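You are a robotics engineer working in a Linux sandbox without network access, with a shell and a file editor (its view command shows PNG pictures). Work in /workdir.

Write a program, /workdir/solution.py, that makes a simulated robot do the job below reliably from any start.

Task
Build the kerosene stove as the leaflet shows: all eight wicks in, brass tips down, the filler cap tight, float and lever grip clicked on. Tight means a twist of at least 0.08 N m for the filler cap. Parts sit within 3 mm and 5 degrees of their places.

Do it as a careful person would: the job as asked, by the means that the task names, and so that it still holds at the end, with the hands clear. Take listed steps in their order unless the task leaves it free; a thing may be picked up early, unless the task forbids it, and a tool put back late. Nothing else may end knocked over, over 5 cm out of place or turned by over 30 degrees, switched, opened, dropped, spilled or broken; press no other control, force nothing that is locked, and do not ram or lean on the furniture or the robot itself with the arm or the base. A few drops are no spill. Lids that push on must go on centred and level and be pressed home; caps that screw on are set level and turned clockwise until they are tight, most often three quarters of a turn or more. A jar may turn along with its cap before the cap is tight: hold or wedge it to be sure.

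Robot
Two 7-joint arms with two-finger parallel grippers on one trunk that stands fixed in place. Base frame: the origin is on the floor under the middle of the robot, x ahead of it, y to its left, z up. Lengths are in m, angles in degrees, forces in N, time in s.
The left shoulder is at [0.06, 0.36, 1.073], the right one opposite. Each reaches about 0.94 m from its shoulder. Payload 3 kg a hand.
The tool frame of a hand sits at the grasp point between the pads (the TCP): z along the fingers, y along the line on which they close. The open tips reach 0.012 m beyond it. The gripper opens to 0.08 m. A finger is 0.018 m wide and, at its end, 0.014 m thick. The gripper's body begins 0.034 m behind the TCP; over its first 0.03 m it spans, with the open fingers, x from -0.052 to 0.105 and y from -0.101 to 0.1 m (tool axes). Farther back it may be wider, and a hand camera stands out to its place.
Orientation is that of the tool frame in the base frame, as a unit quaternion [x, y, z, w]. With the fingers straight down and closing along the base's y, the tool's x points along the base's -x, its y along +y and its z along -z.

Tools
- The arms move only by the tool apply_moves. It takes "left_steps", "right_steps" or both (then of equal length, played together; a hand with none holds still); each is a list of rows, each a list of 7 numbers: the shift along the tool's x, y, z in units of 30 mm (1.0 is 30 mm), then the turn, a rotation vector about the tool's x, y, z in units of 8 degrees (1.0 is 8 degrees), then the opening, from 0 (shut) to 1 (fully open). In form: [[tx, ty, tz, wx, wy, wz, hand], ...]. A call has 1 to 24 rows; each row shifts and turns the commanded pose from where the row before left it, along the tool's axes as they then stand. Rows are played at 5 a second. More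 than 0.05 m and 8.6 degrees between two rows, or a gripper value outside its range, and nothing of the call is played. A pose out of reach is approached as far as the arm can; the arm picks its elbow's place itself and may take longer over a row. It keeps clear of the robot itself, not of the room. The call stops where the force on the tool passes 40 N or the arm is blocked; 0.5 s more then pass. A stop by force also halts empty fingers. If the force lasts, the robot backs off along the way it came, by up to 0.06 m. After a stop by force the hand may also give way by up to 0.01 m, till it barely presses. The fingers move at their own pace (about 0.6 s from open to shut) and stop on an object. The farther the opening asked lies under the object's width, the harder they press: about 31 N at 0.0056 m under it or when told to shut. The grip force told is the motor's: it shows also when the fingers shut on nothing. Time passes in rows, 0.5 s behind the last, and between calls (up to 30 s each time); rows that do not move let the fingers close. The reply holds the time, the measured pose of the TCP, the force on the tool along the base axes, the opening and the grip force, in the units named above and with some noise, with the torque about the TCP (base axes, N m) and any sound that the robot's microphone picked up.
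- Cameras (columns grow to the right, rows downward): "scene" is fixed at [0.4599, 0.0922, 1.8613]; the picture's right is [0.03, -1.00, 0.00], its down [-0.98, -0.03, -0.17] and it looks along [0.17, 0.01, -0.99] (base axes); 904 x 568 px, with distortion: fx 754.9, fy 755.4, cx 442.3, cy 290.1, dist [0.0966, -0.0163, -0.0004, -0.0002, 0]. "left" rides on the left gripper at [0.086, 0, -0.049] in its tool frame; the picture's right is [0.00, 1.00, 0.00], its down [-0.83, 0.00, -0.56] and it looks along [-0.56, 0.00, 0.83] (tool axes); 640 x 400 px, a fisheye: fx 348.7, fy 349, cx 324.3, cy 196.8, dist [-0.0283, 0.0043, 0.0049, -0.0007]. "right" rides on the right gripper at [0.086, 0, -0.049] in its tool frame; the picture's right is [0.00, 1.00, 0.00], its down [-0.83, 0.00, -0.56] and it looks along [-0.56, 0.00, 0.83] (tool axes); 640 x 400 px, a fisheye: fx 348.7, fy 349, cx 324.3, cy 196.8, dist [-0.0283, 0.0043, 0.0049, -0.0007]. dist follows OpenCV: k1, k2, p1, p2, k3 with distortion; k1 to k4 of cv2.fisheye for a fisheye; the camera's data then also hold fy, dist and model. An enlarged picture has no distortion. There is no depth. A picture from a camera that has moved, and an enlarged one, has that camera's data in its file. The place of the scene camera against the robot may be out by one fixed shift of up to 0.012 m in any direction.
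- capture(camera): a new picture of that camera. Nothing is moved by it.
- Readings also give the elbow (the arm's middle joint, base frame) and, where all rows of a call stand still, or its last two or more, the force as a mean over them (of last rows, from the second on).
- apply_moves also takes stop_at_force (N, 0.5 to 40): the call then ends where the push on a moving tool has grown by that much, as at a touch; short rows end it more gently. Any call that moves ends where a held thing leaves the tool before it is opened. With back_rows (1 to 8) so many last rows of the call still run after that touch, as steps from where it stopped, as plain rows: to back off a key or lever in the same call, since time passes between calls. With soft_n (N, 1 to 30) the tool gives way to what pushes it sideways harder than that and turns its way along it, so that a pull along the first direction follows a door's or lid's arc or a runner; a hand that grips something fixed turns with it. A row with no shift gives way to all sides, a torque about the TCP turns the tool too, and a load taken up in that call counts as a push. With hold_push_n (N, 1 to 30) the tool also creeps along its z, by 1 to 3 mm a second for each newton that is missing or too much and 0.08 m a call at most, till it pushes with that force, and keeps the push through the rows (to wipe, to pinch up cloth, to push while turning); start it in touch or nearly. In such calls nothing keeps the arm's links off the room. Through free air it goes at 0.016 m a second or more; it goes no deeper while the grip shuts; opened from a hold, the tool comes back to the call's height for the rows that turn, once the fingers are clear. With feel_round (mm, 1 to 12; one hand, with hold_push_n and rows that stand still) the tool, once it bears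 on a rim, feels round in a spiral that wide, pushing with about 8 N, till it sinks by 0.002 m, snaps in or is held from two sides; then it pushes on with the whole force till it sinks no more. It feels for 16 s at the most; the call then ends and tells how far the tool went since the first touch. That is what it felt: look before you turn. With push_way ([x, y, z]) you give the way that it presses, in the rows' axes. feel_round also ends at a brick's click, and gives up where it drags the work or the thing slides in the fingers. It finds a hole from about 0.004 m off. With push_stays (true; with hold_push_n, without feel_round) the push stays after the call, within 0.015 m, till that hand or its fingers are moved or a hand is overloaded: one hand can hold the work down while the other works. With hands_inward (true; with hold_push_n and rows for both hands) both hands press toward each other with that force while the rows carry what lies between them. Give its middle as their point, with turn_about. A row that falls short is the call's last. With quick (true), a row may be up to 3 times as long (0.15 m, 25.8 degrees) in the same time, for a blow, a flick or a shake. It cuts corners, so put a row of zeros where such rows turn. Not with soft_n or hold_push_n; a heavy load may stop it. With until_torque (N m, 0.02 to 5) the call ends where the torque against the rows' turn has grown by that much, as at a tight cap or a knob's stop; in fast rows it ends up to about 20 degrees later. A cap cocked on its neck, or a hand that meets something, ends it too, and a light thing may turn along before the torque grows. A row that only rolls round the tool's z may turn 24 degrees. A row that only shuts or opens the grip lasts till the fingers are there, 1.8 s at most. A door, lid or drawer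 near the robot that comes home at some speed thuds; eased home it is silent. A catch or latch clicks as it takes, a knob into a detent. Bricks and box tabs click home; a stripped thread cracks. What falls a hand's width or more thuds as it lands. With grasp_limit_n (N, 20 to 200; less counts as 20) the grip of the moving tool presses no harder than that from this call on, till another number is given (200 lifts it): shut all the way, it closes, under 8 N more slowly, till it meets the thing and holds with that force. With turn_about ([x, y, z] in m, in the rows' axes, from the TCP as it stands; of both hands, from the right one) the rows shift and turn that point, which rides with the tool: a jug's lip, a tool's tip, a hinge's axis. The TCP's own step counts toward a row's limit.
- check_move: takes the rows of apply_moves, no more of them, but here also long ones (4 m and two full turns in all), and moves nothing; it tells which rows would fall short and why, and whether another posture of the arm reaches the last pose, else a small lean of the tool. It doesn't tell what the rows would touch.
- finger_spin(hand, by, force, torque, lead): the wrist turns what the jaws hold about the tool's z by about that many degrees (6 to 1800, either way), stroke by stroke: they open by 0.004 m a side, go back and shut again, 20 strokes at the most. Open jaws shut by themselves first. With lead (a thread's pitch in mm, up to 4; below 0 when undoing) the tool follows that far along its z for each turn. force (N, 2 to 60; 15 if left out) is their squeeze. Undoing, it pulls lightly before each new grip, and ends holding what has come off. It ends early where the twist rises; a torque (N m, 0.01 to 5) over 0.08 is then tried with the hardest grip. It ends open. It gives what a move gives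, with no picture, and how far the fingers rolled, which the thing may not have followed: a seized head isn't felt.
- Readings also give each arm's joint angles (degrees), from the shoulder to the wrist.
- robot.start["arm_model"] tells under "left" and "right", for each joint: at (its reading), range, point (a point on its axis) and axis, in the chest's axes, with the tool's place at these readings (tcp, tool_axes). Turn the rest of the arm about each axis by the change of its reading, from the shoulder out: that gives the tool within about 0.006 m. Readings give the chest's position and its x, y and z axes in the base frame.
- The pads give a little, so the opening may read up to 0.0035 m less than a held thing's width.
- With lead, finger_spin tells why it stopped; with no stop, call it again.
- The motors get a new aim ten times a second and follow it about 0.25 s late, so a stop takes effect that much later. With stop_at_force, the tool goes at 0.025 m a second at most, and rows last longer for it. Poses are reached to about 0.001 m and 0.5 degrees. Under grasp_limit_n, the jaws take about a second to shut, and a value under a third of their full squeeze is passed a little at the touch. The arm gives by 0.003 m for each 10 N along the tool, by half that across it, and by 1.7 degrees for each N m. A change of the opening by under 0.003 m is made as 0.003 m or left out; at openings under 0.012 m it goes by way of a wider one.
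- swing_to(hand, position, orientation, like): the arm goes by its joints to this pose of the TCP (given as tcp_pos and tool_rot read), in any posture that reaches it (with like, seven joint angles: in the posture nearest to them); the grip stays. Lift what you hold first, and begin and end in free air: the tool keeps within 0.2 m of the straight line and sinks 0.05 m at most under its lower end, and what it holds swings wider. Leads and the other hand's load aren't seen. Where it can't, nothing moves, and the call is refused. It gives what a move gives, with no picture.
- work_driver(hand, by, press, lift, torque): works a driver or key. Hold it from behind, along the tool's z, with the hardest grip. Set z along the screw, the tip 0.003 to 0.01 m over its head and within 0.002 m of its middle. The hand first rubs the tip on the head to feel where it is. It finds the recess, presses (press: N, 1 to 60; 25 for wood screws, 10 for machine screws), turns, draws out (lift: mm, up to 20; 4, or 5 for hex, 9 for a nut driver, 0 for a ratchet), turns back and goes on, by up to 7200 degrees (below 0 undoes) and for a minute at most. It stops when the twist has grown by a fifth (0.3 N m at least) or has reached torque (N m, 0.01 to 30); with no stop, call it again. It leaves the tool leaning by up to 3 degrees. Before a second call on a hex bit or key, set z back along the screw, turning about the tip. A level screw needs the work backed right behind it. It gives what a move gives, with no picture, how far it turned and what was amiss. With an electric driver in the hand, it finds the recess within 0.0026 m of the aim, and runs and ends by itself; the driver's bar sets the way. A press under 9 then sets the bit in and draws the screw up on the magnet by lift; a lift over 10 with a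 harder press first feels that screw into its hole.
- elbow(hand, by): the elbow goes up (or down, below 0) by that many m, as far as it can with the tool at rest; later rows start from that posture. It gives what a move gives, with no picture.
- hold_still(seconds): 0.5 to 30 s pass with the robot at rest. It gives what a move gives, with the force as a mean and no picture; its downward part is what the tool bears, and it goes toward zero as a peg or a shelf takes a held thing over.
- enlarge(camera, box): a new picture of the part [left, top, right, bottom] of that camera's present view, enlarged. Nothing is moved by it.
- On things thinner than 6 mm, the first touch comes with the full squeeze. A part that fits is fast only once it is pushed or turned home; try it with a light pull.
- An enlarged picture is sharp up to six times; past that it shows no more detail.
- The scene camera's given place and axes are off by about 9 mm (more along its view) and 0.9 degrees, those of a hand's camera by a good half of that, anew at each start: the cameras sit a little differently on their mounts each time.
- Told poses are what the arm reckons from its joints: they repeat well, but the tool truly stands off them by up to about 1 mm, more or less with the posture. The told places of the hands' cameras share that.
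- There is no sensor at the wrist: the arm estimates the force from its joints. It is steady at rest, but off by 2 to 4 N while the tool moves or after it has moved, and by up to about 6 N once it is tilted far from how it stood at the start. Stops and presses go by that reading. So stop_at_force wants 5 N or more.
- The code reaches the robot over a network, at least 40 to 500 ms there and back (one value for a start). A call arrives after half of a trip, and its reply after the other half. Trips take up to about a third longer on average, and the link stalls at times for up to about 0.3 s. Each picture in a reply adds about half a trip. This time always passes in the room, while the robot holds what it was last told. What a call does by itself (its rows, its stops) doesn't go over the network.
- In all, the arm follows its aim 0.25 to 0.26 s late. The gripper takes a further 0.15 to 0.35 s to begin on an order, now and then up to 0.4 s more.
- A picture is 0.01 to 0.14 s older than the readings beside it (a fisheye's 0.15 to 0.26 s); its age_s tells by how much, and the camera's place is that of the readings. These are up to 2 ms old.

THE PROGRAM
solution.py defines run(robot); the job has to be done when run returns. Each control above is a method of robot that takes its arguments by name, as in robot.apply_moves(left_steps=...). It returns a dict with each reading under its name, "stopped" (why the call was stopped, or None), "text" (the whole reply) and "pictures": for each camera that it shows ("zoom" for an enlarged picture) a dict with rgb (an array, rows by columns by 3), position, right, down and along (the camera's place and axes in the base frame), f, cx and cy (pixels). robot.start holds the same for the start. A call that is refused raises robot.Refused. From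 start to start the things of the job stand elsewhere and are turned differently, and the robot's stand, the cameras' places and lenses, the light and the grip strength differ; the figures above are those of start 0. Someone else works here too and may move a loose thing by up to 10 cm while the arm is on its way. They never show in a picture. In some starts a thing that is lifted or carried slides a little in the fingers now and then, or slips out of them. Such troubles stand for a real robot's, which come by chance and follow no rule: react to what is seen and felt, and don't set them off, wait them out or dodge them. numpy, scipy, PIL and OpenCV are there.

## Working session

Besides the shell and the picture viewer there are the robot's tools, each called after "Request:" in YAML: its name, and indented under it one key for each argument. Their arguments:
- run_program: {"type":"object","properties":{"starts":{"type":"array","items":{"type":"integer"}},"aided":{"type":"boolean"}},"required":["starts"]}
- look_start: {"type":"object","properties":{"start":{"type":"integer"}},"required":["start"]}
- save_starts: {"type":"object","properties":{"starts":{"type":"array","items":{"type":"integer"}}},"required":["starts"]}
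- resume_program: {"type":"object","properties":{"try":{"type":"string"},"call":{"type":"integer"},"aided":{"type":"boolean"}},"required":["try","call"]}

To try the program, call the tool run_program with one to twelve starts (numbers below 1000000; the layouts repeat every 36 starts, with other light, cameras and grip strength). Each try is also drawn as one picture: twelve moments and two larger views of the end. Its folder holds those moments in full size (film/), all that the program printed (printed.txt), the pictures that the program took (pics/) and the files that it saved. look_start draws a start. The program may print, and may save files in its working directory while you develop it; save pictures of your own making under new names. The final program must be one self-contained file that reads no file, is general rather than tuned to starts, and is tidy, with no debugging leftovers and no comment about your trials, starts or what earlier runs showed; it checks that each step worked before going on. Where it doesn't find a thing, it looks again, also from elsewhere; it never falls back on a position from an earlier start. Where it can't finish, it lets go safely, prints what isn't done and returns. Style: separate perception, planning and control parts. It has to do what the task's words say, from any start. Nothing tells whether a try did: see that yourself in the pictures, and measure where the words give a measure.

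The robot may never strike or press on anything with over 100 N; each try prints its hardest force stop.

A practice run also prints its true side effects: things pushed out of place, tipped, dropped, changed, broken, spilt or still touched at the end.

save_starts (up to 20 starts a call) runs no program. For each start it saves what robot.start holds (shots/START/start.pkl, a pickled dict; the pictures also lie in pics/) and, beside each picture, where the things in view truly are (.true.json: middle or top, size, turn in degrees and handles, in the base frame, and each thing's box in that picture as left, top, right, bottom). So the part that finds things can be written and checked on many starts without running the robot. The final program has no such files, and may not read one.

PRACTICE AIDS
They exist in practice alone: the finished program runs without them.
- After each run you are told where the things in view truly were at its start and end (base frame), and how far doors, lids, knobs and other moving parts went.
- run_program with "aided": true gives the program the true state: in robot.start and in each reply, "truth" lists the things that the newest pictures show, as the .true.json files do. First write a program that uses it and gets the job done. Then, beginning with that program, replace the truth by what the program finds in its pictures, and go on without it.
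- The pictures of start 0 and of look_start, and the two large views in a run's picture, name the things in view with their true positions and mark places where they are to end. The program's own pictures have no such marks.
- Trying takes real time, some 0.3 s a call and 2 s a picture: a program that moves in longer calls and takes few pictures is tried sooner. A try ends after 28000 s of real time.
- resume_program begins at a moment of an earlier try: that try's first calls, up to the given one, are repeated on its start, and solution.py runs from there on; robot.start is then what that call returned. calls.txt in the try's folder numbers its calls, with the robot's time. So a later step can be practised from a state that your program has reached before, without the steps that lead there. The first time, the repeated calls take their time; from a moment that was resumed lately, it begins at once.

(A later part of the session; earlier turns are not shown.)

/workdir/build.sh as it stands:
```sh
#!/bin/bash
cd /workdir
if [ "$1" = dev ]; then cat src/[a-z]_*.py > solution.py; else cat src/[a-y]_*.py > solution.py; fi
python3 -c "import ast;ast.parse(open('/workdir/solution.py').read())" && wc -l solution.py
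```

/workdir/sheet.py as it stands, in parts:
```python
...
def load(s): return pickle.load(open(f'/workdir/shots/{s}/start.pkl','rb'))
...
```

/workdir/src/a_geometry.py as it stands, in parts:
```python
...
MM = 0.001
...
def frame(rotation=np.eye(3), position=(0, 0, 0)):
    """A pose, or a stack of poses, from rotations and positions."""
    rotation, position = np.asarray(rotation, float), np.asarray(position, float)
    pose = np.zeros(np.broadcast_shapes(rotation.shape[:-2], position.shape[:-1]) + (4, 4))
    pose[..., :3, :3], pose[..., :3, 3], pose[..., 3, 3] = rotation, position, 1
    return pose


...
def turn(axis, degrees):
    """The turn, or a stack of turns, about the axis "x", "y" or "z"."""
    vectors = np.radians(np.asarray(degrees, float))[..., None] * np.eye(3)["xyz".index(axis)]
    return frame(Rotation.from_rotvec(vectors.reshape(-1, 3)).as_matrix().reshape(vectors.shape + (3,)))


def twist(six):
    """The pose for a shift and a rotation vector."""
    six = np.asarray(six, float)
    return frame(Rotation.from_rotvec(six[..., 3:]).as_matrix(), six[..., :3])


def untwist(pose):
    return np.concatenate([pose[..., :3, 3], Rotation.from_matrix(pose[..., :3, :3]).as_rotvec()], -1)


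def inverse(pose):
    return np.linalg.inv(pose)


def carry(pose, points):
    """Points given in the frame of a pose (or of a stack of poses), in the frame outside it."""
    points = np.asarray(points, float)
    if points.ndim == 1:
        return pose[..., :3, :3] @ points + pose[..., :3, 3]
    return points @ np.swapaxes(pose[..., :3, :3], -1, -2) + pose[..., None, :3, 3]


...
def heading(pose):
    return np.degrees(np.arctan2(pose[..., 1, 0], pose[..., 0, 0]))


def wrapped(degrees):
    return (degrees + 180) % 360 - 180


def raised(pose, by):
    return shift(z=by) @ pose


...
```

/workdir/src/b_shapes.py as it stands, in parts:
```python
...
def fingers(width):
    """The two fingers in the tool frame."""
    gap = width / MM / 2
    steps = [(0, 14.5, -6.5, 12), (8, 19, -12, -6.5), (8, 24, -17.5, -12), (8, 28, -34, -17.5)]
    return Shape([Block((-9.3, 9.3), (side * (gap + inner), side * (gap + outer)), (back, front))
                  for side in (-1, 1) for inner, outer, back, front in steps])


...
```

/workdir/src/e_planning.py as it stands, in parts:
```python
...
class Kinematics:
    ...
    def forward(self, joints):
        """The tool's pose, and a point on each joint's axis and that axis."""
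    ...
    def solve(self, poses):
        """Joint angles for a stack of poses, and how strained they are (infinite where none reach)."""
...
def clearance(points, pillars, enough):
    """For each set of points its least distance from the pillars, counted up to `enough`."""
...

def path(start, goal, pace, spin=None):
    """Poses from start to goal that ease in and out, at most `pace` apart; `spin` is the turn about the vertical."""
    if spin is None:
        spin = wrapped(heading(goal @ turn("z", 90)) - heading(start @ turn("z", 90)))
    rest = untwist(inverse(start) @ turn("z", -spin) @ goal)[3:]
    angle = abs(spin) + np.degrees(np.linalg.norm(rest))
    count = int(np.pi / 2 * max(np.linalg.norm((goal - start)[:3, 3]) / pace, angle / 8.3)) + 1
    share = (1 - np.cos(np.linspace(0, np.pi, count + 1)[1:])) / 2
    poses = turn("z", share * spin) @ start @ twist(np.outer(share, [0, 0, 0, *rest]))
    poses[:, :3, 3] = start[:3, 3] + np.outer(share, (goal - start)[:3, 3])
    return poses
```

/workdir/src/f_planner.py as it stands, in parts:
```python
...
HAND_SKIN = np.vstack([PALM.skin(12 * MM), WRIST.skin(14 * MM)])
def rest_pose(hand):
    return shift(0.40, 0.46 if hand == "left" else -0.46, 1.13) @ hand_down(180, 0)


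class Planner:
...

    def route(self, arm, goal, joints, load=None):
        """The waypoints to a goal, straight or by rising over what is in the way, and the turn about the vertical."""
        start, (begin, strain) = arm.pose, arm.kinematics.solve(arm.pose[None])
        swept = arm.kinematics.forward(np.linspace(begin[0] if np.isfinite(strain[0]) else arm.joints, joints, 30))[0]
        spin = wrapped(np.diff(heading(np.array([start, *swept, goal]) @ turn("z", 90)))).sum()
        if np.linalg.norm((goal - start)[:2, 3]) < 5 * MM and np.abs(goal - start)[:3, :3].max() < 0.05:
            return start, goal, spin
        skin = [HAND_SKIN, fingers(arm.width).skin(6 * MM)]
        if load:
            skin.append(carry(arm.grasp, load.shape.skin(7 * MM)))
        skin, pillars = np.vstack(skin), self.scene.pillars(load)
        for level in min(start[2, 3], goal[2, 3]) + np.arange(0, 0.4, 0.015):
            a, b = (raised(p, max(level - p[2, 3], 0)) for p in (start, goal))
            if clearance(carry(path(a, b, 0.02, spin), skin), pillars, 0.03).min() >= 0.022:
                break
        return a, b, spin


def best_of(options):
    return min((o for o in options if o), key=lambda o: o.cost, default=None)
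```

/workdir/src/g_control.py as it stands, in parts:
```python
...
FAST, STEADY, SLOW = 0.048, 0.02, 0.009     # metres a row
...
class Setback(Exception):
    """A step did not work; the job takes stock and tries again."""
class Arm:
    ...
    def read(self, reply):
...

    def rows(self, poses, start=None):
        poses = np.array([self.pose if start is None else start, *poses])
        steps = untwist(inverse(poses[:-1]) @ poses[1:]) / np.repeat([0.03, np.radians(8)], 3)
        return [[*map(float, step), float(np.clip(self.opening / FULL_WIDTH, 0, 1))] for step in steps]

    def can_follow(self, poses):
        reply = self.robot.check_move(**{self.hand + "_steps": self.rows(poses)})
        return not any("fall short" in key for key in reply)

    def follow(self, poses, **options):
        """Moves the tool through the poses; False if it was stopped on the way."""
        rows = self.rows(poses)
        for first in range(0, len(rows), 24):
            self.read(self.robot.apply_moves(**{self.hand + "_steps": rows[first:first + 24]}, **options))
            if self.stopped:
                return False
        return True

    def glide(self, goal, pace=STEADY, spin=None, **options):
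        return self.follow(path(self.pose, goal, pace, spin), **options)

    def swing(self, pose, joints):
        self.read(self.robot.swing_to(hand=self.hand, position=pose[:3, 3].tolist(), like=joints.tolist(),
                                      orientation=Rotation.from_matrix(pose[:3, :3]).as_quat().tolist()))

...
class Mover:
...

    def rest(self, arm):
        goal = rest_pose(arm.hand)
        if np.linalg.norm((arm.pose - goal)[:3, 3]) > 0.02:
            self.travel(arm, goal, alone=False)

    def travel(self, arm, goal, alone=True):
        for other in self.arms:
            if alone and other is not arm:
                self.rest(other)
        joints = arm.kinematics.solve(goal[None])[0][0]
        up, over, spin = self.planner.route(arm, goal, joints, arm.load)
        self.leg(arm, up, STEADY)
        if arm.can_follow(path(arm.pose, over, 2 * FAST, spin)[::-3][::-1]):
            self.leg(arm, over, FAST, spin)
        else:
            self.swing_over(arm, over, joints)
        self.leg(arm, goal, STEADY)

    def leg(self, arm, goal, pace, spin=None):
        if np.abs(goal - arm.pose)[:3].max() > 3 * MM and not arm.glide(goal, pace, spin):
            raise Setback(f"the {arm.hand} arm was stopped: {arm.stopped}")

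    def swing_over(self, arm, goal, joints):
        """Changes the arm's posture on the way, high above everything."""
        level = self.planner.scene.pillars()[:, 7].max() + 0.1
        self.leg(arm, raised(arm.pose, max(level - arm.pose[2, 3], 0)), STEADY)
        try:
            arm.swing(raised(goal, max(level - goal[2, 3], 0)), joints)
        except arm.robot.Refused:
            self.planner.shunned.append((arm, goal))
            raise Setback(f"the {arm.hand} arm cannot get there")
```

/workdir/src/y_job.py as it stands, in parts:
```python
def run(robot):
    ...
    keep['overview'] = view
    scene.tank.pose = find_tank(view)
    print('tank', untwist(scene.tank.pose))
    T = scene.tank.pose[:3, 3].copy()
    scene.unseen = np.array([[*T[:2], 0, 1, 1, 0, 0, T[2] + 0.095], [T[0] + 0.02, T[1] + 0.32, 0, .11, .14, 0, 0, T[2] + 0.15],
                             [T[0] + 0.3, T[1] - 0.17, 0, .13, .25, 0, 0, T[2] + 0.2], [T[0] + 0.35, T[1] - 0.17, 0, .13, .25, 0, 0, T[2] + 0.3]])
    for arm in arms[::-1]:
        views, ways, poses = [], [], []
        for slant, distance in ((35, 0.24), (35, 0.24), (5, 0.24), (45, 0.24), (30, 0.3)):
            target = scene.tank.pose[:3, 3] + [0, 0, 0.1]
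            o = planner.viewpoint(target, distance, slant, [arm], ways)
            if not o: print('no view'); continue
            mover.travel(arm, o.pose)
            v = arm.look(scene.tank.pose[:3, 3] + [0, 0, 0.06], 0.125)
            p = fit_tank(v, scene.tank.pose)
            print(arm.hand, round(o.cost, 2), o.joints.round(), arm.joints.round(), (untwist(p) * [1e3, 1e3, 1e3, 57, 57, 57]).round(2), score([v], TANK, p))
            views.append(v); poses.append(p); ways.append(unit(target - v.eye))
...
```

Request:
run_program:
  starts: [1,2,10,33]

```text
start 1: the program crashed; ended at 46 s after 37 calls; force stops 0; side effects: none; picture: runs/010_start1/film.png
truly, at the start (base frame, m): stove wick middle [0.671, 0.282, 0.797], turned -90.0 degrees; stove wick middle [0.709, 0.282, 0.797], turned -90.0 degrees; stove wick middle [0.671, 0.244, 0.797], turned -90.0 degrees; stove wick middle [0.709, 0.244, 0.797], turned -90.0 degrees; stove wick middle [0.671, 0.206, 0.797], turned -90.0 degrees; stove wick middle [0.709, 0.206, 0.797], turned -90.0 degrees; stove wick middle [0.671, 0.168, 0.797], turned -90.0 degrees; stove wick middle [0.709, 0.168, 0.797], turned -90.0 degrees; inner sleeve middle [0.62, -0.134, 0.796], turned 71.0 degrees; outer sleeve middle [0.87, -0.17, 0.794], turned -90.0 degrees; heat jacket middle [0.86, -0.33, 0.792], turned -90.0 degrees; flame plate middle [0.65, -0.31, 0.761], turned 73.0 degrees; pot stand middle [0.853, 0.285, 0.821], turned -90.0 degrees; filler cap middle [0.605, 0.208, 0.754], turned -57.0 degrees; oil float middle [0.707, 0.033, 0.762], turned -166.0 degrees; lever grip middle [0.66, 0.117, 0.762], turned -15.0 degrees
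truly, at the end (base frame, m): stove wick middle [0.671, 0.282, 0.797], turned -90.0 degrees; stove wick middle [0.709, 0.282, 0.797], turned -90.0 degrees; stove wick middle [0.671, 0.244, 0.797], turned -90.0 degrees; stove wick middle [0.709, 0.244, 0.797], turned -90.0 degrees; stove wick middle [0.671, 0.206, 0.797], turned -90.0 degrees; stove wick middle [0.709, 0.206, 0.797], turned -90.0 degrees; stove wick middle [0.671, 0.168, 0.797], turned -90.0 degrees; stove wick middle [0.709, 0.168, 0.797], turned -90.0 degrees; inner sleeve middle [0.62, -0.134, 0.796], turned 71.0 degrees; outer sleeve middle [0.87, -0.17, 0.794], turned -90.0 degrees; heat jacket middle [0.86, -0.33, 0.792], turned -90.0 degrees; flame plate middle [0.65, -0.31, 0.761], turned 73.0 degrees; pot stand middle [0.853, 0.285, 0.821], turned -90.0 degrees; filler cap middle [0.605, 0.208, 0.754], turned -57.0 degrees; oil float middle [0.707, 0.033, 0.762], turned -166.0 degrees; lever grip middle [0.66, 0.117, 0.762], turned -15.0 degrees
tank [ 0.84631678  0.02028147  0.74121381 -0.00306271 -0.00645654 -0.00198208]
right 0.98 [25. 46.  0. 66.  1. 55. -6.] [19. 46. 10. 66. -7. 54. -2.] [ 8.4749e+02  2.6420e+01  7.4447e+02 -6.0000e-02 -3.0000e-02 -1.4000e-01] 0.8101080224546786
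right 3.27 [  26.   48.   -0.   69.  -13.   30. -159.] [  33.   49.  -10.   69.   -2.   29. -165.] [ 8.3933e+02  1.9950e+01  7.4038e+02  8.0000e-02  1.9000e-01 -1.1000e-01] 0.8532023026056517
right 0.31 [  27.   38.   -0.   87.  -17.   23. -154.] [  37.   39.  -12.   87.   -1.   22. -164.] [ 8.3934e+02  1.9900e+01  7.4000e+02  9.0000e-02  2.2000e-01 -8.0000e-02] 0.9134992025484798
Traceback (most recent call last):
  File "solution.py", line 892, in swing_over
    arm.swing(raised(goal, max(level - goal[2, 3], 0)), joints)
    ~~~~~~~~~^^^^^^^^^^^^^^^^^^^^^^^^^^^^^^^^^^^^^^^^^^^^^^^^^^
  File "solution.py", line 832, in swing
    self.read(self.robot.swing_to(hand=self.hand, position=pose[:3, 3].tolist(), like=joints.tolist(),
              ~~~~~~~~~~~~~~~~~~~^^^^^^^^^^^^^^^^^^^^^^^^^^^^^^^^^^^^^^^^^^^^^^^^^^^^^^^^^^^^^^^^^^^^^
Refused: it found no way there; nothing moved

During handling of the above exception, another exception occurred:

Traceback (most recent call last):
  File "solution.py", line 920, in run
    mover.travel(arm, o.pose)
    ~~~~~~~~~~~~^^^^^^^^^^^^^
  File "solution.py", line 880, in travel
    self.swing_over(arm, over, joints)
    ~~~~~~~~~~~~~~~^^^^^^^^^^^^^^^^^^^
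  File "solution.py", line 895, in swing_over
    raise Setback(f"the {arm.hand} arm cannot get there")
<run_path>.Setback: the right arm cannot get there

start 2: the program crashed; ended at 139 s after 100 calls; force stops 0; side effects: none; picture: runs/010_start2/film.png
truly, at the start (base frame, m): stove wick middle [0.571, 0.182, 0.797], turned -90.0 degrees; stove wick middle [0.609, 0.182, 0.797], turned -90.0 degrees; stove wick middle [0.571, 0.144, 0.797], turned -90.0 degrees; stove wick middle [0.609, 0.144, 0.797], turned -90.0 degrees; stove wick middle [0.571, 0.106, 0.797], turned -90.0 degrees; stove wick middle [0.609, 0.106, 0.797], turned -90.0 degrees; stove wick middle [0.571, 0.068, 0.797], turned -90.0 degrees; stove wick middle [0.609, 0.068, 0.797], turned -90.0 degrees; inner sleeve middle [0.562, -0.298, 0.796], turned -81.0 degrees; outer sleeve middle [0.77, -0.27, 0.794], turned -90.0 degrees; heat jacket middle [0.739, -0.408, 0.792], turned -90.0 degrees; flame plate middle [0.585, -0.425, 0.761], turned 17.0 degrees; pot stand middle [0.754, 0.231, 0.821], turned 113.0 degrees; filler cap middle [0.56, 0.026, 0.758], turned 1.0 degrees; oil float middle [0.605, -0.004, 0.762], turned -39.0 degrees; lever grip middle [0.49, 0.074, 0.751], turned 80.0 degrees
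truly, at the end (base frame, m): stove wick middle [0.571, 0.182, 0.797], turned -90.0 degrees; stove wick middle [0.609, 0.182, 0.797], turned -90.0 degrees; stove wick middle [0.571, 0.144, 0.797], turned -90.0 degrees; stove wick middle [0.609, 0.144, 0.797], turned -90.0 degrees; stove wick middle [0.571, 0.106, 0.797], turned -90.0 degrees; stove wick middle [0.609, 0.106, 0.797], turned -90.0 degrees; stove wick middle [0.571, 0.068, 0.797], turned -90.0 degrees; stove wick middle [0.609, 0.068, 0.797], turned -90.0 degrees; inner sleeve middle [0.562, -0.298, 0.796], turned -81.0 degrees; outer sleeve middle [0.77, -0.27, 0.794], turned -90.0 degrees; heat jacket middle [0.739, -0.408, 0.792], turned -90.0 degrees; flame plate middle [0.585, -0.425, 0.761], turned 17.0 degrees; pot stand middle [0.754, 0.231, 0.821], turned 113.0 degrees; filler cap middle [0.56, 0.026, 0.758], turned 1.0 degrees; oil float middle [0.605, -0.004, 0.762], turned -39.0 degrees; lever grip middle [0.49, 0.074, 0.751], turned 80.0 degrees
813] 0.003643404737150069 0.00044190107708996784
survey 0.81 [ 6. 15. -0. 94. 22. 76. 74.] [10. 15. -5. 94. 24. 76. 74.]
survey 0.8 [-16.  20.   0.  85.  19.  87.  56.] [ -5.  20. -13.  85.  23.  88.  53.]
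left 1.03 [33. 31.  0. 89. -1. 46.  4.] [ 22.  32.  14.  88. -11.  46.   9.] [ 7.4768e+02 -8.6280e+01  7.4962e+02 -8.0000e-02  3.5000e-01  2.5000e-01] 0.8103387539416168
left 2.08 [ 26.  43.   0.  67.  14.  64. -69.] [  8.  46.  28.  67.  -8.  64. -59.] [ 7.3788e+02 -8.9380e+01  7.4975e+02  2.2000e-01  2.6000e-01  2.3000e-01] 0.8359958621782101
left 0.48 [ 44.  43.  -0.  71. -38.  62. -89.] [ 33.  44.  17.  70. -50.  66. -85.] [ 7.3498e+02 -8.0740e+01  7.4305e+02  7.0000e-02 -1.4000e-01  4.1000e-01] 0.8916608106304038
left 4.81 [ 42.  45.  -0.  69. -15.  62.  79.] [ 46.  45.  -6.  69. -10.  62.  77.] [ 7.4995e+02 -7.6390e+01  7.5026e+02 -3.5000e-01  9.0000e-02  3.0000e-01] 0.7512682662763873
Traceback (most recent call last):
  File "solution.py", line 892, in swing_over
    arm.swing(raised(goal, max(level - goal[2, 3], 0)), joints)
    ~~~~~~~~~^^^^^^^^^^^^^^^^^^^^^^^^^^^^^^^^^^^^^^^^^^^^^^^^^^
  File "solution.py", line 832, in swing
    self.read(self.robot.swing_to(hand=self.hand, position=pose[:3, 3].tolist(), like=joints.tolist(),
              ~~~~~~~~~~~~~~~~~~~^^^^^^^^^^^^^^^^^^^^^^^^^^^^^^^^^^^^^^^^^^^^^^^^^^^^^^^^^^^^^^^^^^^^^
Refused: it found no way there; nothing moved

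During handling of the above exception, another exception occurred:

Traceback (most recent call last):
  File "solution.py", line 920, in run
    mover.travel(arm, o.pose)
    ~~~~~~~~~~~~^^^^^^^^^^^^^
  File "solution.py", line 880, in travel
    self.swing_over(arm, over, joints)
    ~~~~~~~~~~~~~~~^^^^^^^^^^^^^^^^^^^
  File "solution.py", line 895, in swing_over
    raise Setback(f"the {arm.hand} arm cannot get there")
<run_path>.Setback: the left arm cannot get there

start 10: the program ran to its end; ended at 156 s after 116 calls; force stops 0; side effects: none; picture: runs/010_start10/film.png
truly, at the start (base frame, m): stove wick middle [0.521, 0.232, 0.797], turned -90.0 degrees; stove wick middle [0.559, 0.232, 0.797], turned -90.0 degrees; stove wick middle [0.521, 0.194, 0.797], turned -90.0 degrees; stove wick middle [0.559, 0.194, 0.797], turned -90.0 degrees; stove wick middle [0.521, 0.156, 0.797], turned -90.0 degrees; stove wick middle [0.559, 0.156, 0.797], turned -90.0 degrees; stove wick middle [0.521, 0.118, 0.797], turned -90.0 degrees; stove wick middle [0.559, 0.118, 0.797], turned -90.0 degrees; inner sleeve middle [0.503, -0.272, 0.796], turned -86.0 degrees; outer sleeve middle [0.72, -0.22, 0.794], turned -90.0 degrees; heat jacket middle [0.658, -0.4, 0.792], turned -176.0 degrees; flame plate middle [0.512, -0.374, 0.761], turned 55.0 degrees; pot stand middle [0.742, 0.314, 0.817], turned 145.0 degrees; filler cap middle [0.524, -0.094, 0.758], turned -19.0 degrees; oil float middle [0.554, 0.033, 0.762], turned 12.0 degrees; lever grip middle [0.566, 0.297, 0.762], turned -70.0 degrees
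truly, at the end (base frame, m): stove wick middle [0.521, 0.232, 0.797], turned -90.0 degrees; stove wick middle [0.559, 0.232, 0.797], turned -90.0 degrees; stove wick middle [0.521, 0.194, 0.797], turned -90.0 degrees; stove wick middle [0.559, 0.194, 0.797], turned -90.0 degrees; stove wick middle [0.521, 0.156, 0.797], turned -90.0 degrees; stove wick middle [0.559, 0.156, 0.797], turned -90.0 degrees; stove wick middle [0.521, 0.118, 0.797], turned -90.0 degrees; stove wick middle [0.559, 0.118, 0.797], turned -90.0 degrees; inner sleeve middle [0.503, -0.272, 0.796], turned -86.0 degrees; outer sleeve middle [0.72, -0.22, 0.794], turned -90.0 degrees; heat jacket middle [0.658, -0.4, 0.792], turned -176.0 degrees; flame plate middle [0.512, -0.374, 0.761], turned 55.0 degrees; pot stand middle [0.742, 0.314, 0.817], turned 145.0 degrees; filler cap middle [0.524, -0.094, 0.758], turned -19.0 degrees; oil float middle [0.554, 0.033, 0.762], turned 12.0 degrees; lever grip middle [0.566, 0.297, 0.762], turned -70.0 degrees
tank [ 6.87155412e-01 -3.12449961e-02  7.42621805e-01  2.05587142e-04
  9.52009720e-03  6.45649366e-04]
right 0.66 [30. 26. -0. 92. -2. 60. 46.] [26. 26.  4. 92. -4. 60. 48.] [ 6.8958e+02 -3.0750e+01  7.4643e+02  2.3000e-01  8.1000e-01  2.0000e-02] 0.8028500832252218
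right 1.04 [ 26.  32.  -0.  85. -11.  65. -74.] [ 12.  34.  19.  84. -21.  67. -68.] [ 6.9212e+02 -3.2580e+01  7.4613e+02 -9.0000e-01 -1.4000e-01  5.0000e-02] 0.8445210750357057
right 0.39 [ 36.  40.  -0.  70. -21.  79. -64.] [ 25.  41.  16.  70. -31.  81. -59.] [ 6.9236e+02 -3.3560e+01  7.4665e+02 -7.5000e-01 -1.0000e-01  2.0000e-02] 0.9064337623342151
right 4.33 [  29.   55.   -0.   48.   -1.   79. -195.] [  14.   60.   36.   46.  -31.   83. -186.] [ 6.9143e+02 -2.9270e+01  7.4615e+02  4.1000e-01 -5.5000e-01  7.0000e-02] 0.8381876612943853
right 2.8 [ 23.   4.  -0. 130.  10.  33. -30.] [  0.   4.  22. 131.   7.  33. -28.] [ 6.9061e+02 -3.1290e+01  7.4528e+02 -5.8000e-01  6.2000e-01  1.1000e-01] 0.8398959209977851
mount [ 1.3  -0.32 -3.36 -0.69 -0.16  0.05] [ 0.69107506 -0.03051893  0.75042482] -0.07165771837235019 0.00032928874335802494
survey 0.89 [ 30.  11.  -0.  99. -22.  77. -69.] [  7.  12.  25.  98. -26.  79. -66.]
survey 0.78 [  9.  30.   0.  71. -20. 106. -37.] [  2.  30.  10.  71. -24. 107. -35.]
left 0.82 [32. 30.  0. 86. -0. 62.  2.] [20. 31. 15. 86. -8. 62.  6.] [ 6.9107e+02 -2.6150e+01  7.4601e+02  4.8000e-01  2.1000e-01  5.6000e-01] 0.8233100184324249
left 1.04 [  31.   41.   -0.   72.  -10.   62. -115.] [  13.   44.   27.   71.  -30.   66. -106.] [ 6.9327e+02 -3.3040e+01  7.4584e+02 -1.7000e-01 -5.7000e-01  5.0000e-01] 0.8336644015412675
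left 0.41 [  35.   24.   -0.  102.  -20.   38. -131.] [   7.   28.   32.  100.  -40.   44. -120.] [ 6.9237e+02 -3.4150e+01  7.4635e+02 -5.1000e-01 -4.1000e-01  4.2000e-01] 0.881672075466988
left 3.27 [ 43.  37.  -0.  82. -16.  61.  95.] [ 46.  37.  -4.  82. -13.  61.  94.] [ 6.8734e+02 -2.6770e+01  7.4587e+02 -2.0000e-01  4.8000e-01  6.4000e-01] 0.7974294137853821
left 2.74 [35. 39.  0. 67. 10. 73. 92.] [34. 38.  2. 68.  9. 73. 93.] [ 6.8449e+02 -2.8700e+01  7.4581e+02 -1.9000e-01  6.2000e-01  4.8000e-01] 0.8027802651567857
mount [-1.12  1.16 -3.69 -0.33 -0.58  0.29] [ 0.68983356 -0.02986771  0.75037929] -0.004836943077008453 0.0002804604672153044
survey 0.81 [17. 15. -0. 93. 22. 78. 71.] [17. 15. -0. 94. 22. 78. 71.]
survey 0.79 [-6. 11. -0. 97. 18. 85. 51.] [ 3. 11. -9. 98. 19. 85. 50.]

start 33: the program ran to its end; ended at 161 s after 116 calls; force stops 0; side effects: none; picture: runs/010_start33/film.png
truly, at the start (base frame, m): stove wick middle [0.371, 0.132, 0.797], turned -90.0 degrees; stove wick middle [0.409, 0.132, 0.797], turned -90.0 degrees; stove wick middle [0.371, 0.094, 0.797], turned -90.0 degrees; stove wick middle [0.409, 0.094, 0.797], turned -90.0 degrees; stove wick middle [0.371, 0.056, 0.797], turned -90.0 degrees; stove wick middle [0.409, 0.056, 0.797], turned -90.0 degrees; stove wick middle [0.371, 0.018, 0.797], turned -90.0 degrees; stove wick middle [0.409, 0.018, 0.797], turned -90.0 degrees; inner sleeve middle [0.318, -0.327, 0.796], turned 60.0 degrees; outer sleeve middle [0.57, -0.32, 0.794], turned -90.0 degrees; heat jacket middle [0.56, -0.48, 0.792], turned -90.0 degrees; flame plate middle [0.402, -0.442, 0.761], turned 156.0 degrees; pot stand middle [0.556, 0.154, 0.821], turned -18.0 degrees;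 filler cap middle [0.349, -0.033, 0.758], turned 37.0 degrees; oil float middle [0.413, -0.167, 0.762], turned 172.0 degrees; lever grip middle [0.442, 0.01, 0.762], turned -162.0 degrees
truly, at the end (base frame, m): stove wick middle [0.371, 0.132, 0.797], turned -90.0 degrees; stove wick middle [0.409, 0.132, 0.797], turned -90.0 degrees; stove wick middle [0.371, 0.094, 0.797], turned -90.0 degrees; stove wick middle [0.409, 0.094, 0.797], turned -90.0 degrees; stove wick middle [0.371, 0.056, 0.797], turned -90.0 degrees; stove wick middle [0.409, 0.056, 0.797], turned -90.0 degrees; stove wick middle [0.371, 0.018, 0.797], turned -90.0 degrees; stove wick middle [0.409, 0.018, 0.797], turned -90.0 degrees; inner sleeve middle [0.318, -0.327, 0.796], turned 60.0 degrees; outer sleeve middle [0.57, -0.32, 0.794], turned -90.0 degrees; heat jacket middle [0.56, -0.48, 0.792], turned -90.0 degrees; flame plate middle [0.402, -0.442, 0.761], turned 156.0 degrees; pot stand middle [0.556, 0.154, 0.821], turned -18.0 degrees; filler cap middle [0.349, -0.033, 0.758], turned 37.0 degrees; oil float middle [0.413, -0.167, 0.762], turned 172.0 degrees; lever grip middle [0.442, 0.01, 0.762], turned -162.0 degrees
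tank [ 0.54893352 -0.13331665  0.74639066 -0.00516484 -0.01355305 -0.00119206]
right 0.67 [ 25.   2.  -0. 127.   2.  61.   9.] [ 12.   2.  13. 127.   2.  61.   9.] [ 5.4757e+02 -1.3117e+02  7.4870e+02  1.3000e-01 -4.4000e-01  6.0000e-02] 0.751210046709807
right 1.02 [  22.    5.    0.  126.  -13.   46. -104.] [   8.    5.   15.  126.  -15.   46. -102.] [ 5.3730e+02 -1.2469e+02  7.4871e+02  3.1000e-01  4.0000e-01  1.0000e-01] 0.7896970182292382
right 0.4 [  29.   -7.    0.  141.  -29.   33. -113.] [  11.   -7.   18.  142.  -25.   31. -116.] [ 5.3527e+02 -1.2680e+02  7.4706e+02  1.1000e-01  6.2000e-01  4.0000e-02] 0.8434815010428315
right 3.17 [  29.   29.   -0.   92.   -4.   72. -194.] [  14.   30.   18.   92.  -12.   73. -189.] [ 5.3416e+02 -1.3378e+02  7.5117e+02 -3.7000e-01  4.0000e-01  1.2000e-01] 0.8234642218521676
right 2.22 [ 30.   2.   0. 121.  12.  55.  98.] [ 32.   2.  -2. 121.  12.  55.  98.] [ 5.4030e+02 -1.3807e+02  7.4920e+02 -5.1000e-01 -1.1000e-01  0.0000e+00] 0.7973266861427687
mount [ 2.6  -2.19 -4.12  0.54 -0.07  0.15] [ 0.5406356  -0.13068354  0.75039649] -0.10440159704068999 0.00026967353996354415
survey 0.82 [  2. -20.  -0. 134.  23.  72.  69.] [ 24. -21. -20. 135.  16.  70.  75.]
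survey 0.87 [-26.  -6.  -0. 118.  12.  87.  32.] [ 17.  -8. -40. 118.   8.  86.  36.]
left 0.79 [45. 22.  0. 99. -0. 57.  0.] [28. 23. 20. 99. -9. 57.  6.] [ 5.4023e+02 -1.2157e+02  7.5430e+02  1.7000e-01 -3.0000e-02  3.5000e-01] 0.8582729653038693
left 1.05 [  44.   31.   -0.   87.  -10.   56. -116.] [  19.   36.   32.   86.  -31.   61. -105.] [ 5.4393e+02 -1.3392e+02  7.5552e+02 -1.9000e-01  1.3000e-01  2.7000e-01] 0.8568426992628675
left 0.41 [  48.   16.   -0.  113.  -21.   34. -131.] [  13.   20.   38.  111.  -39.   40. -120.] [ 5.3989e+02 -1.3537e+02  7.5584e+02 -2.1000e-01  2.6000e-01  2.4000e-01] 0.8921866087728936
left 3.3 [ 56.  28.  -0.  96. -17.  56.  96.] [ 53.  28.   4.  96. -19.  56.  97.] [ 5.3228e+02 -1.2613e+02  7.5338e+02  1.6000e-01  1.6000e-01  4.0000e-01] 0.8153957041741968
left 2.73 [51. 28. -0. 81. -2. 71. 97.] [47. 28.  5. 81. -4. 71. 98.] [ 5.3201e+02 -1.2659e+02  7.5380e+02  3.3000e-01  1.1000e-01  2.0000e-01] 0.8211839639763869
mount [-4.47  2.49  4.4   0.15 -0.3   0.03] [ 0.53916575 -0.12879489  0.7518543 ] 0.11454247516196801 0.0006267549243620385
survey 0.82 [ 32.   2.  -0. 110.  22.  74.  69.] [ 29.   2.   3. 110.  22.  74.  69.]
survey 0.78 [  7. -11.  -0. 124.  17.  82.  47.] [ 17. -12.  -9. 124.  16.  82.  48.]
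```

```bash
cd /workdir && tail -n 5 runs/010_start1/calls.txt | cut -c1-900; echo; tail -n 4 runs/010_start2/calls.txt | cut -c1-900; ls runs/010_start10 runs/010_start10/pics | head -30
```

```text
32 40.3 s apply_moves
33 41.5 s hold_still
34 41.7 s enlarge
35 42.2 s check_move
36 45.3 s apply_moves

96 134.1 s hold_still
97 134.4 s enlarge
98 135.3 s check_move
99 139.0 s apply_moves
runs/010_start10:
calls.txt
film
film.png
keep.pkl
pics
printed.txt
solution.py

runs/010_start10/pics:
000_left.json
000_left.png
000_right.json
000_right.png
000_scene.json
000_scene.png
008_zoom.json
008_zoom.png
014_zoom.json
014_zoom.png
018_zoom.json
018_zoom.png
021_zoom.json
021_zoom.png
028_zoom.json
028_zoom.png
033_zoom.json
033_zoom.png
036_zoom.json
036_zoom.png
```

```bash
cd /workdir && python3 - <<'E'
s=open('src/e_planning.py').read()
i=s.index('def path(')
s=s[:i]+'''def straight(start, goal, spin=None):
    """The way from start to goal, as a function of the share done; `spin` is its turn about the vertical."""
    if spin is None:
        spin = wrapped(heading(goal @ turn("z", 90)) - heading(start @ turn("z", 90)))
    rest = untwist(inverse(start) @ turn("z", -spin) @ goal)[3:]

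    def way(share):
        poses = turn("z", share * spin) @ start @ twist(np.outer(share, [0, 0, 0, *rest]))
        poses[:, :3, 3] = start[:3, 3] + np.outer(share, (goal - start)[:3, 3])
        return poses
    return way


def jointwise(kinematics, start, goal, ends):
    """The way on which all joints turn evenly between the two sets of angles in `ends`."""
    first, last = untwist(inverse(kinematics.forward(ends)[0]) @ np.array([start, goal]))

    def way(share):
        mix = share[:, None]
        return kinematics.forward(ends[0] + mix * (ends[1] - ends[0]))[0] @ twist(first + mix * (last - first))
    return way


def paced(way, pace):
    """Poses along a way that ease in and out, at most `pace` and 8 degrees apart."""
    share = np.linspace(0, 1, 41)
    poses = way(share)
    steps = np.linalg.norm(untwist(inverse(poses[:-1]) @ poses[1:]).reshape(-1, 2, 3), axis=2)
    rows = np.concatenate([[0], np.cumsum(np.max(steps / [pace, np.radians(8)], 1) + 1e-6)])
    count = int(np.ceil(rows[-1] + 1.5)) if rows[-1] > 0.5 else 1
    speeds = np.minimum(np.minimum(np.arange(1, count + 1), np.arange(count, 0, -1)) / 2.5, 1)
    return way(np.interp(np.cumsum(speeds) / speeds.sum() * rows[-1], rows, share))
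'''
open('src/e_planning.py','w').write(s)

s=open('src/f_planner.py').read()
i=s.index('    def route(');j=s.index('def best_of')
s=s[:i]+'''    def route(self, arm, goal):
        """The ways up, across and down to a goal, as low as the things between allow; None if there are none."""
        start, kinematics = arm.pose, arm.kinematics
        if np.linalg.norm((goal - start)[:2, 3]) < 6 * MM and np.abs(goal - start)[:3, :3].max() < 0.06:
            return None, None, straight(start, goal)
        skin = [HAND_SKIN, fingers(arm.width).skin(6 * MM)]
        if arm.load:
            skin.append(carry(inverse(arm.grasp), arm.load.shape.skin(7 * MM)))
        skin, pillars = np.vstack(skin), self.scene.pillars(arm.load)
        for level in min(start[2, 3], goal[2, 3]) + np.arange(0, 0.42, 0.012):
            a, b = (raised(p, max(level - p[2, 3], 0)) for p in (start, goal))
            if clearance(carry(np.array([a, b]), skin), pillars, 0.03).min() < 0.018:
                continue
            ends, strain = kinematics.solve(np.array([a, b]))
            curved = jointwise(kinematics, a, b, ends)
            spin = wrapped(np.diff(heading(curved(np.linspace(0, 1, 40)) @ turn("z", 90)))).sum()
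            for way in (straight(a, b, spin), curved):
                poses = paced(way, 0.02)
                if (way is curved or kinematics.solve(poses)[1].max() < min(strain.max(), 3) + 0.5) \\
                        and clearance(carry(poses, skin), pillars, 0.03).min() >= 0.017:
                    return straight(start, a), way, straight(b, goal)
        return None


'''+s[j:]
open('src/f_planner.py','w').write(s)

s=open('src/g_control.py').read()
s=s.replace('''    def glide(self, goal, pace=STEADY, spin=None, **options):
        return self.follow(path(self.pose, goal, pace, spin), **options)
''','''    def glide(self, goal, pace=STEADY, **options):
        return self.follow(paced(straight(self.pose, goal), pace), **options)
''')
s=s.replace('''    def can_follow(self, poses):
        reply = self.robot.check_move(**{self.hand + "_steps": self.rows(poses)})
''','''    def can_follow(self, poses):
        reply = self.robot.check_move(**{self.hand + "_steps": self.rows(poses[::-(len(poses) // 24 + 1)][::-1])})
''').replace('''    def rows(self, poses, start=None):
        poses = np.array([self.pose if start is None else start, *poses])
''','''    def rows(self, poses, start=None):
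        poses = np.array([self.pose if start is None else start, *poses])
''').replace('''    def follow(self, poses, **options):
        """Moves the tool through the poses; False if it was stopped on the way."""
        rows = self.rows(poses)
''','''    def follow(self, poses, start=None, **options):
        """Moves the tool through the poses; False if it was stopped on the way."""
        rows = self.rows(poses, start)
''')
i=s.index('    def rest(self, arm):')
s=s[:i]+'''    def rest(self, arm):
        """Takes an arm to its resting place and unwinds its joints there."""
        goal = rest_pose(arm.hand)
        if np.linalg.norm((arm.pose - goal)[:3, 3]) > 0.02:
            self.drive(arm, self.planner.route(arm, goal))
        joints = arm.kinematics.solve(goal[None])[0][0]
        if np.abs(arm.joints - joints).max() > 45:
            arm.swing(goal, joints)

    def travel(self, arm, goal, onward=None):
        """Takes an arm to the goal, in a posture from which it also reaches the pose `onward`."""
        for other in self.arms:
            if other is not arm:
                self.rest(other)
        beyond = [] if onward is None else [straight(goal, onward)]
        for _ in range(2):
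            route = self.planner.route(arm, goal)
            if route and arm.can_follow(np.vstack([paced(way, FAST) for way in (*route, *beyond) if way])):
                return self.drive(arm, route)
            self.rest(arm)
        self.planner.shunned.append((arm, goal if onward is None else onward))
        raise Setback(f"the {arm.hand} arm cannot get there")

    def drive(self, arm, route):
        if route is None:
            raise Setback(f"the {arm.hand} arm has no free way")
        for way, pace in zip(route, (STEADY, FAST, STEADY)):
            ends = way(np.array([0.0, 1.0])) if way else None
            if way and np.abs(ends[1] - ends[0]).max() > 1 * MM and not arm.follow(paced(way, pace), ends[0]):
                raise Setback(f"the {arm.hand} arm was stopped: {arm.stopped}")
'''
open('src/g_control.py','w').write(s)
s=open('src/y_job.py').read()
s=s.replace("for slant, distance in ((35, 0.24), (35, 0.24), (5, 0.24), (45, 0.24), (30, 0.3)):","for slant, distance in ((35, 0.24), (35, 0.24), (5, 0.24), (45, 0.24)):")
import re
s=re.sub(r"\n *print\((arm.hand|'survey'|'tank').*","",s)
open('src/y_job.py','w').write(s)
E
cat > src/z_dev.py <<'E'


# ---------------------------------------------------------------- development only
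import os, pickle, time, json, builtins, traceback, sys
cv2.setNumThreads(1)
_LOG = open("log.txt", "w")
_REC = []
TRUTH = {}


def note(*a):
    builtins.print(*a, file=_LOG, flush=True)


def print(*a):
    note("##", *a)
    builtins.print(*a)


def six(p):
    return (untwist(p) * [1e3, 1e3, 1e3, 57.3, 57.3, 57.3]).round(1).tolist()


class Tap:
    def __init__(self, robot):
        self._r, self.start, self.Refused, self._t = robot, robot.start, robot.Refused, time.process_time()
        _REC.append(("start", {}, robot.start))

    def __getattr__(self, name):
        def call(**kw):
            cpu = time.process_time() - self._t
            try:
                r = getattr(self._r, name)(**kw)
            except self.Refused as e:
                note(len(_REC), name, "REFUSED", e)
                _REC.append((name, kw, "refused"))
                raise
            slim = dict(r)
            if r.get("pictures"):
                slim["pictures"] = {k: dict(p, rgb=cv2.imencode(".png", p["rgb"], [cv2.IMWRITE_PNG_COMPRESSION, 1])[1]) for k, p in r["pictures"].items()}
            _REC.append((name, kw, slim))
            for t in r.get("truth") or []:
                TRUTH.setdefault(t["name"], {})[len(_REC)] = TRUTH.get(t["name"], {}).get(len(_REC), []) + [t]
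            h = kw.get("hand") or kw.get("camera") or ("left" if "left_steps" in kw else "right")
            opts = {k: v for k, v in kw.items() if not k.endswith("_steps") and k not in ("hand", "camera", "position", "orientation", "like", "seconds")}
            text = ""
            if name in ("apply_moves", "swing_to"):
                T = frame(Rotation.from_quat(r[h + "_tool_rot"]).as_matrix(), r[h + "_tcp_pos"])
                text = f"n{len(kw.get(h + '_steps', []))} t{r['t']} {r[h + '_tcp_pos']} yaw{heading(T):.0f} tilt{np.degrees(np.arcsin(T[2, 0])):.0f} q{np.round(r[h + '_joint angles']).astype(int).tolist()} F{r[h + '_wrist_force']} Tz{r[h + '_torque'][2]} w{r[h + '_gripper_width']}"
            if name == "check_move":
                text = str({k: v for k, v in r.items() if "short" in k})[:400]
            if name != "hold_still" and (name != "check_move" or len(text) > 2):
                note(" ", len(_REC) - 1, name[:5], h[0], opts or "", text, ("STOP " + r["stopped"][:150]) if r.get("stopped") else "", ("HEARD " + str(r["heard"])) if r.get("heard") else "", f"cpu{cpu:.1f}" if cpu > 1 else "")
            self._t = time.process_time()
            return r
        return call


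_run = run


def run(robot):
    try:
        _run(Tap(robot))
    except Exception:
        note(traceback.format_exc())
        builtins.print(traceback.format_exc()[-700:])
    finally:
        pickle.dump(_REC, open("rec.pkl", "wb"))
        builtins.print("cpu", round(time.process_time()))
E
./build.sh dev
```

```text
1042 solution.py
```

Request:
run_program:
  starts: [1,2,13]

```text
start 1: the program ran to its end; ended at 54 s after 45 calls; force stops 0; side effects: none; picture: runs/011_start1/film.png
truly, at the start (base frame, m): stove wick middle [0.671, 0.282, 0.797], turned -90.0 degrees; stove wick middle [0.709, 0.282, 0.797], turned -90.0 degrees; stove wick middle [0.671, 0.244, 0.797], turned -90.0 degrees; stove wick middle [0.709, 0.244, 0.797], turned -90.0 degrees; stove wick middle [0.671, 0.206, 0.797], turned -90.0 degrees; stove wick middle [0.709, 0.206, 0.797], turned -90.0 degrees; stove wick middle [0.671, 0.168, 0.797], turned -90.0 degrees; stove wick middle [0.709, 0.168, 0.797], turned -90.0 degrees; inner sleeve middle [0.62, -0.134, 0.796], turned 71.0 degrees; outer sleeve middle [0.87, -0.17, 0.794], turned -90.0 degrees; heat jacket middle [0.86, -0.33, 0.792], turned -90.0 degrees; flame plate middle [0.65, -0.31, 0.761], turned 73.0 degrees; pot stand middle [0.853, 0.285, 0.821], turned -90.0 degrees; filler cap middle [0.605, 0.208, 0.754], turned -57.0 degrees; oil float middle [0.707, 0.033, 0.762], turned -166.0 degrees; lever grip middle [0.66, 0.117, 0.762], turned -15.0 degrees
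truly, at the end (base frame, m): stove wick middle [0.671, 0.282, 0.797], turned -90.0 degrees; stove wick middle [0.709, 0.282, 0.797], turned -90.0 degrees; stove wick middle [0.671, 0.244, 0.797], turned -90.0 degrees; stove wick middle [0.709, 0.244, 0.797], turned -90.0 degrees; stove wick middle [0.671, 0.206, 0.797], turned -90.0 degrees; stove wick middle [0.709, 0.206, 0.797], turned -90.0 degrees; stove wick middle [0.671, 0.168, 0.797], turned -90.0 degrees; stove wick middle [0.709, 0.168, 0.797], turned -90.0 degrees; inner sleeve middle [0.62, -0.134, 0.796], turned 71.0 degrees; outer sleeve middle [0.87, -0.17, 0.794], turned -90.0 degrees; heat jacket middle [0.86, -0.33, 0.792], turned -90.0 degrees; flame plate middle [0.65, -0.31, 0.761], turned 73.0 degrees; pot stand middle [0.853, 0.285, 0.821], turned -90.0 degrees; filler cap middle [0.605, 0.208, 0.754], turned -57.0 degrees; oil float middle [0.707, 0.033, 0.762], turned -166.0 degrees; lever grip middle [0.66, 0.117, 0.762], turned -15.0 degrees
mount [-1.81 -0.5  -9.53  0.18  0.15 -0.18] [0.84088633 0.02119088 0.74975349] 0.09133730563115244 0.0003529010042485625
Traceback (most recent call last):
  File "solution.py", line 1036, in run
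    _run(Tap(robot))
    ~~~~^^^^^^^^^^^^
  File "solution.py", line 966, in run
    mover.travel(arm, o.pose)
                      ^^^^^^
AttributeError: 'NoneType' object has no attribute 'pose'

cpu 4

start 2: the program ran to its end; ended at 113 s after 90 calls; force stops 0; side effects: none; picture: runs/011_start2/film.png
truly, at the start (base frame, m): stove wick middle [0.571, 0.182, 0.797], turned -90.0 degrees; stove wick middle [0.609, 0.182, 0.797], turned -90.0 degrees; stove wick middle [0.571, 0.144, 0.797], turned -90.0 degrees; stove wick middle [0.609, 0.144, 0.797], turned -90.0 degrees; stove wick middle [0.571, 0.106, 0.797], turned -90.0 degrees; stove wick middle [0.609, 0.106, 0.797], turned -90.0 degrees; stove wick middle [0.571, 0.068, 0.797], turned -90.0 degrees; stove wick middle [0.609, 0.068, 0.797], turned -90.0 degrees; inner sleeve middle [0.562, -0.298, 0.796], turned -81.0 degrees; outer sleeve middle [0.77, -0.27, 0.794], turned -90.0 degrees; heat jacket middle [0.739, -0.408, 0.792], turned -90.0 degrees; flame plate middle [0.585, -0.425, 0.761], turned 17.0 degrees; pot stand middle [0.754, 0.231, 0.821], turned 113.0 degrees; filler cap middle [0.56, 0.026, 0.758], turned 1.0 degrees; oil float middle [0.605, -0.004, 0.762], turned -39.0 degrees; lever grip middle [0.49, 0.074, 0.751], turned 80.0 degrees
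truly, at the end (base frame, m): stove wick middle [0.571, 0.182, 0.797], turned -90.0 degrees; stove wick middle [0.609, 0.182, 0.797], turned -90.0 degrees; stove wick middle [0.571, 0.144, 0.797], turned -90.0 degrees; stove wick middle [0.609, 0.144, 0.797], turned -90.0 degrees; stove wick middle [0.571, 0.106, 0.797], turned -90.0 degrees; stove wick middle [0.609, 0.106, 0.797], turned -90.0 degrees; stove wick middle [0.571, 0.068, 0.797], turned -90.0 degrees; stove wick middle [0.609, 0.068, 0.797], turned -90.0 degrees; inner sleeve middle [0.562, -0.298, 0.796], turned -81.0 degrees; outer sleeve middle [0.77, -0.27, 0.794], turned -90.0 degrees; heat jacket middle [0.739, -0.408, 0.792], turned -90.0 degrees; flame plate middle [0.585, -0.425, 0.761], turned 17.0 degrees; pot stand middle [0.754, 0.231, 0.821], turned 113.0 degrees; filler cap middle [0.56, 0.026, 0.758], turned 1.0 degrees; oil float middle [0.605, -0.004, 0.762], turned -39.0 degrees; lever grip middle [0.49, 0.074, 0.751], turned 80.0 degrees
mount [ 2.65 -4.1   0.55 -0.33 -0.11  0.03] [ 0.73838837 -0.08048738  0.75013482] 0.17500873117660765 0.0005801229908145578
mount [ 1.43 -5.51 -9.18 -0.08  0.05  0.26] [ 0.74019059 -0.07945683  0.752009  ] 0.12871814340043858 0.0005436970982186651
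cpu 7

start 13: the program ran to its end; ended at 93 s after 90 calls; force stops 0; side effects: none; picture: runs/011_start13/film.png
truly, at the start (base frame, m): stove wick middle [0.471, 0.232, 0.797], turned -90.0 degrees; stove wick middle [0.509, 0.232, 0.797], turned -90.0 degrees; stove wick middle [0.471, 0.194, 0.797], turned -90.0 degrees; stove wick middle [0.509, 0.194, 0.797], turned -90.0 degrees; stove wick middle [0.471, 0.156, 0.797], turned -90.0 degrees; stove wick middle [0.509, 0.156, 0.797], turned -90.0 degrees; stove wick middle [0.471, 0.118, 0.797], turned -90.0 degrees; stove wick middle [0.509, 0.118, 0.797], turned -90.0 degrees; inner sleeve middle [0.481, -0.195, 0.796], turned 110.0 degrees; outer sleeve middle [0.67, -0.22, 0.794], turned -90.0 degrees; heat jacket middle [0.66, -0.38, 0.792], turned -90.0 degrees; flame plate middle [0.454, -0.358, 0.761], turned -118.0 degrees; pot stand middle [0.685, 0.302, 0.821], turned -41.0 degrees; filler cap middle [0.409, 0.263, 0.755], turned -131.0 degrees; oil float middle [0.491, -0.126, 0.762], turned 141.0 degrees; lever grip middle [0.418, 0.203, 0.762], turned -29.0 degrees
truly, at the end (base frame, m): stove wick middle [0.471, 0.232, 0.797], turned -90.0 degrees; stove wick middle [0.509, 0.232, 0.797], turned -90.0 degrees; stove wick middle [0.471, 0.194, 0.797], turned -90.0 degrees; stove wick middle [0.509, 0.194, 0.797], turned -90.0 degrees; stove wick middle [0.471, 0.156, 0.797], turned -90.0 degrees; stove wick middle [0.509, 0.156, 0.797], turned -90.0 degrees; stove wick middle [0.471, 0.118, 0.797], turned -90.0 degrees; stove wick middle [0.509, 0.118, 0.797], turned -90.0 degrees; inner sleeve middle [0.481, -0.195, 0.796], turned 110.0 degrees;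 outer sleeve middle [0.67, -0.22, 0.794], turned -90.0 degrees; heat jacket middle [0.66, -0.38, 0.792], turned -90.0 degrees; flame plate middle [0.454, -0.358, 0.761], turned -118.0 degrees; pot stand middle [0.685, 0.302, 0.821], turned -41.0 degrees; filler cap middle [0.409, 0.263, 0.755], turned -131.0 degrees; oil float middle [0.491, -0.126, 0.762], turned 141.0 degrees; lever grip middle [0.418, 0.203, 0.762], turned -29.0 degrees
mount [ 0.78 -0.85 -7.59 -0.55 -0.05 -0.21] [ 0.63862173 -0.03013265  0.75075547] -0.21240279779171775 0.0005070255177149763
mount [ 2.85  1.29 -2.4  -0.11  0.19 -0.02] [ 0.63997172 -0.02968437  0.75163349] -0.0773869128782813 0.0003548260342911558
cpu 7
```

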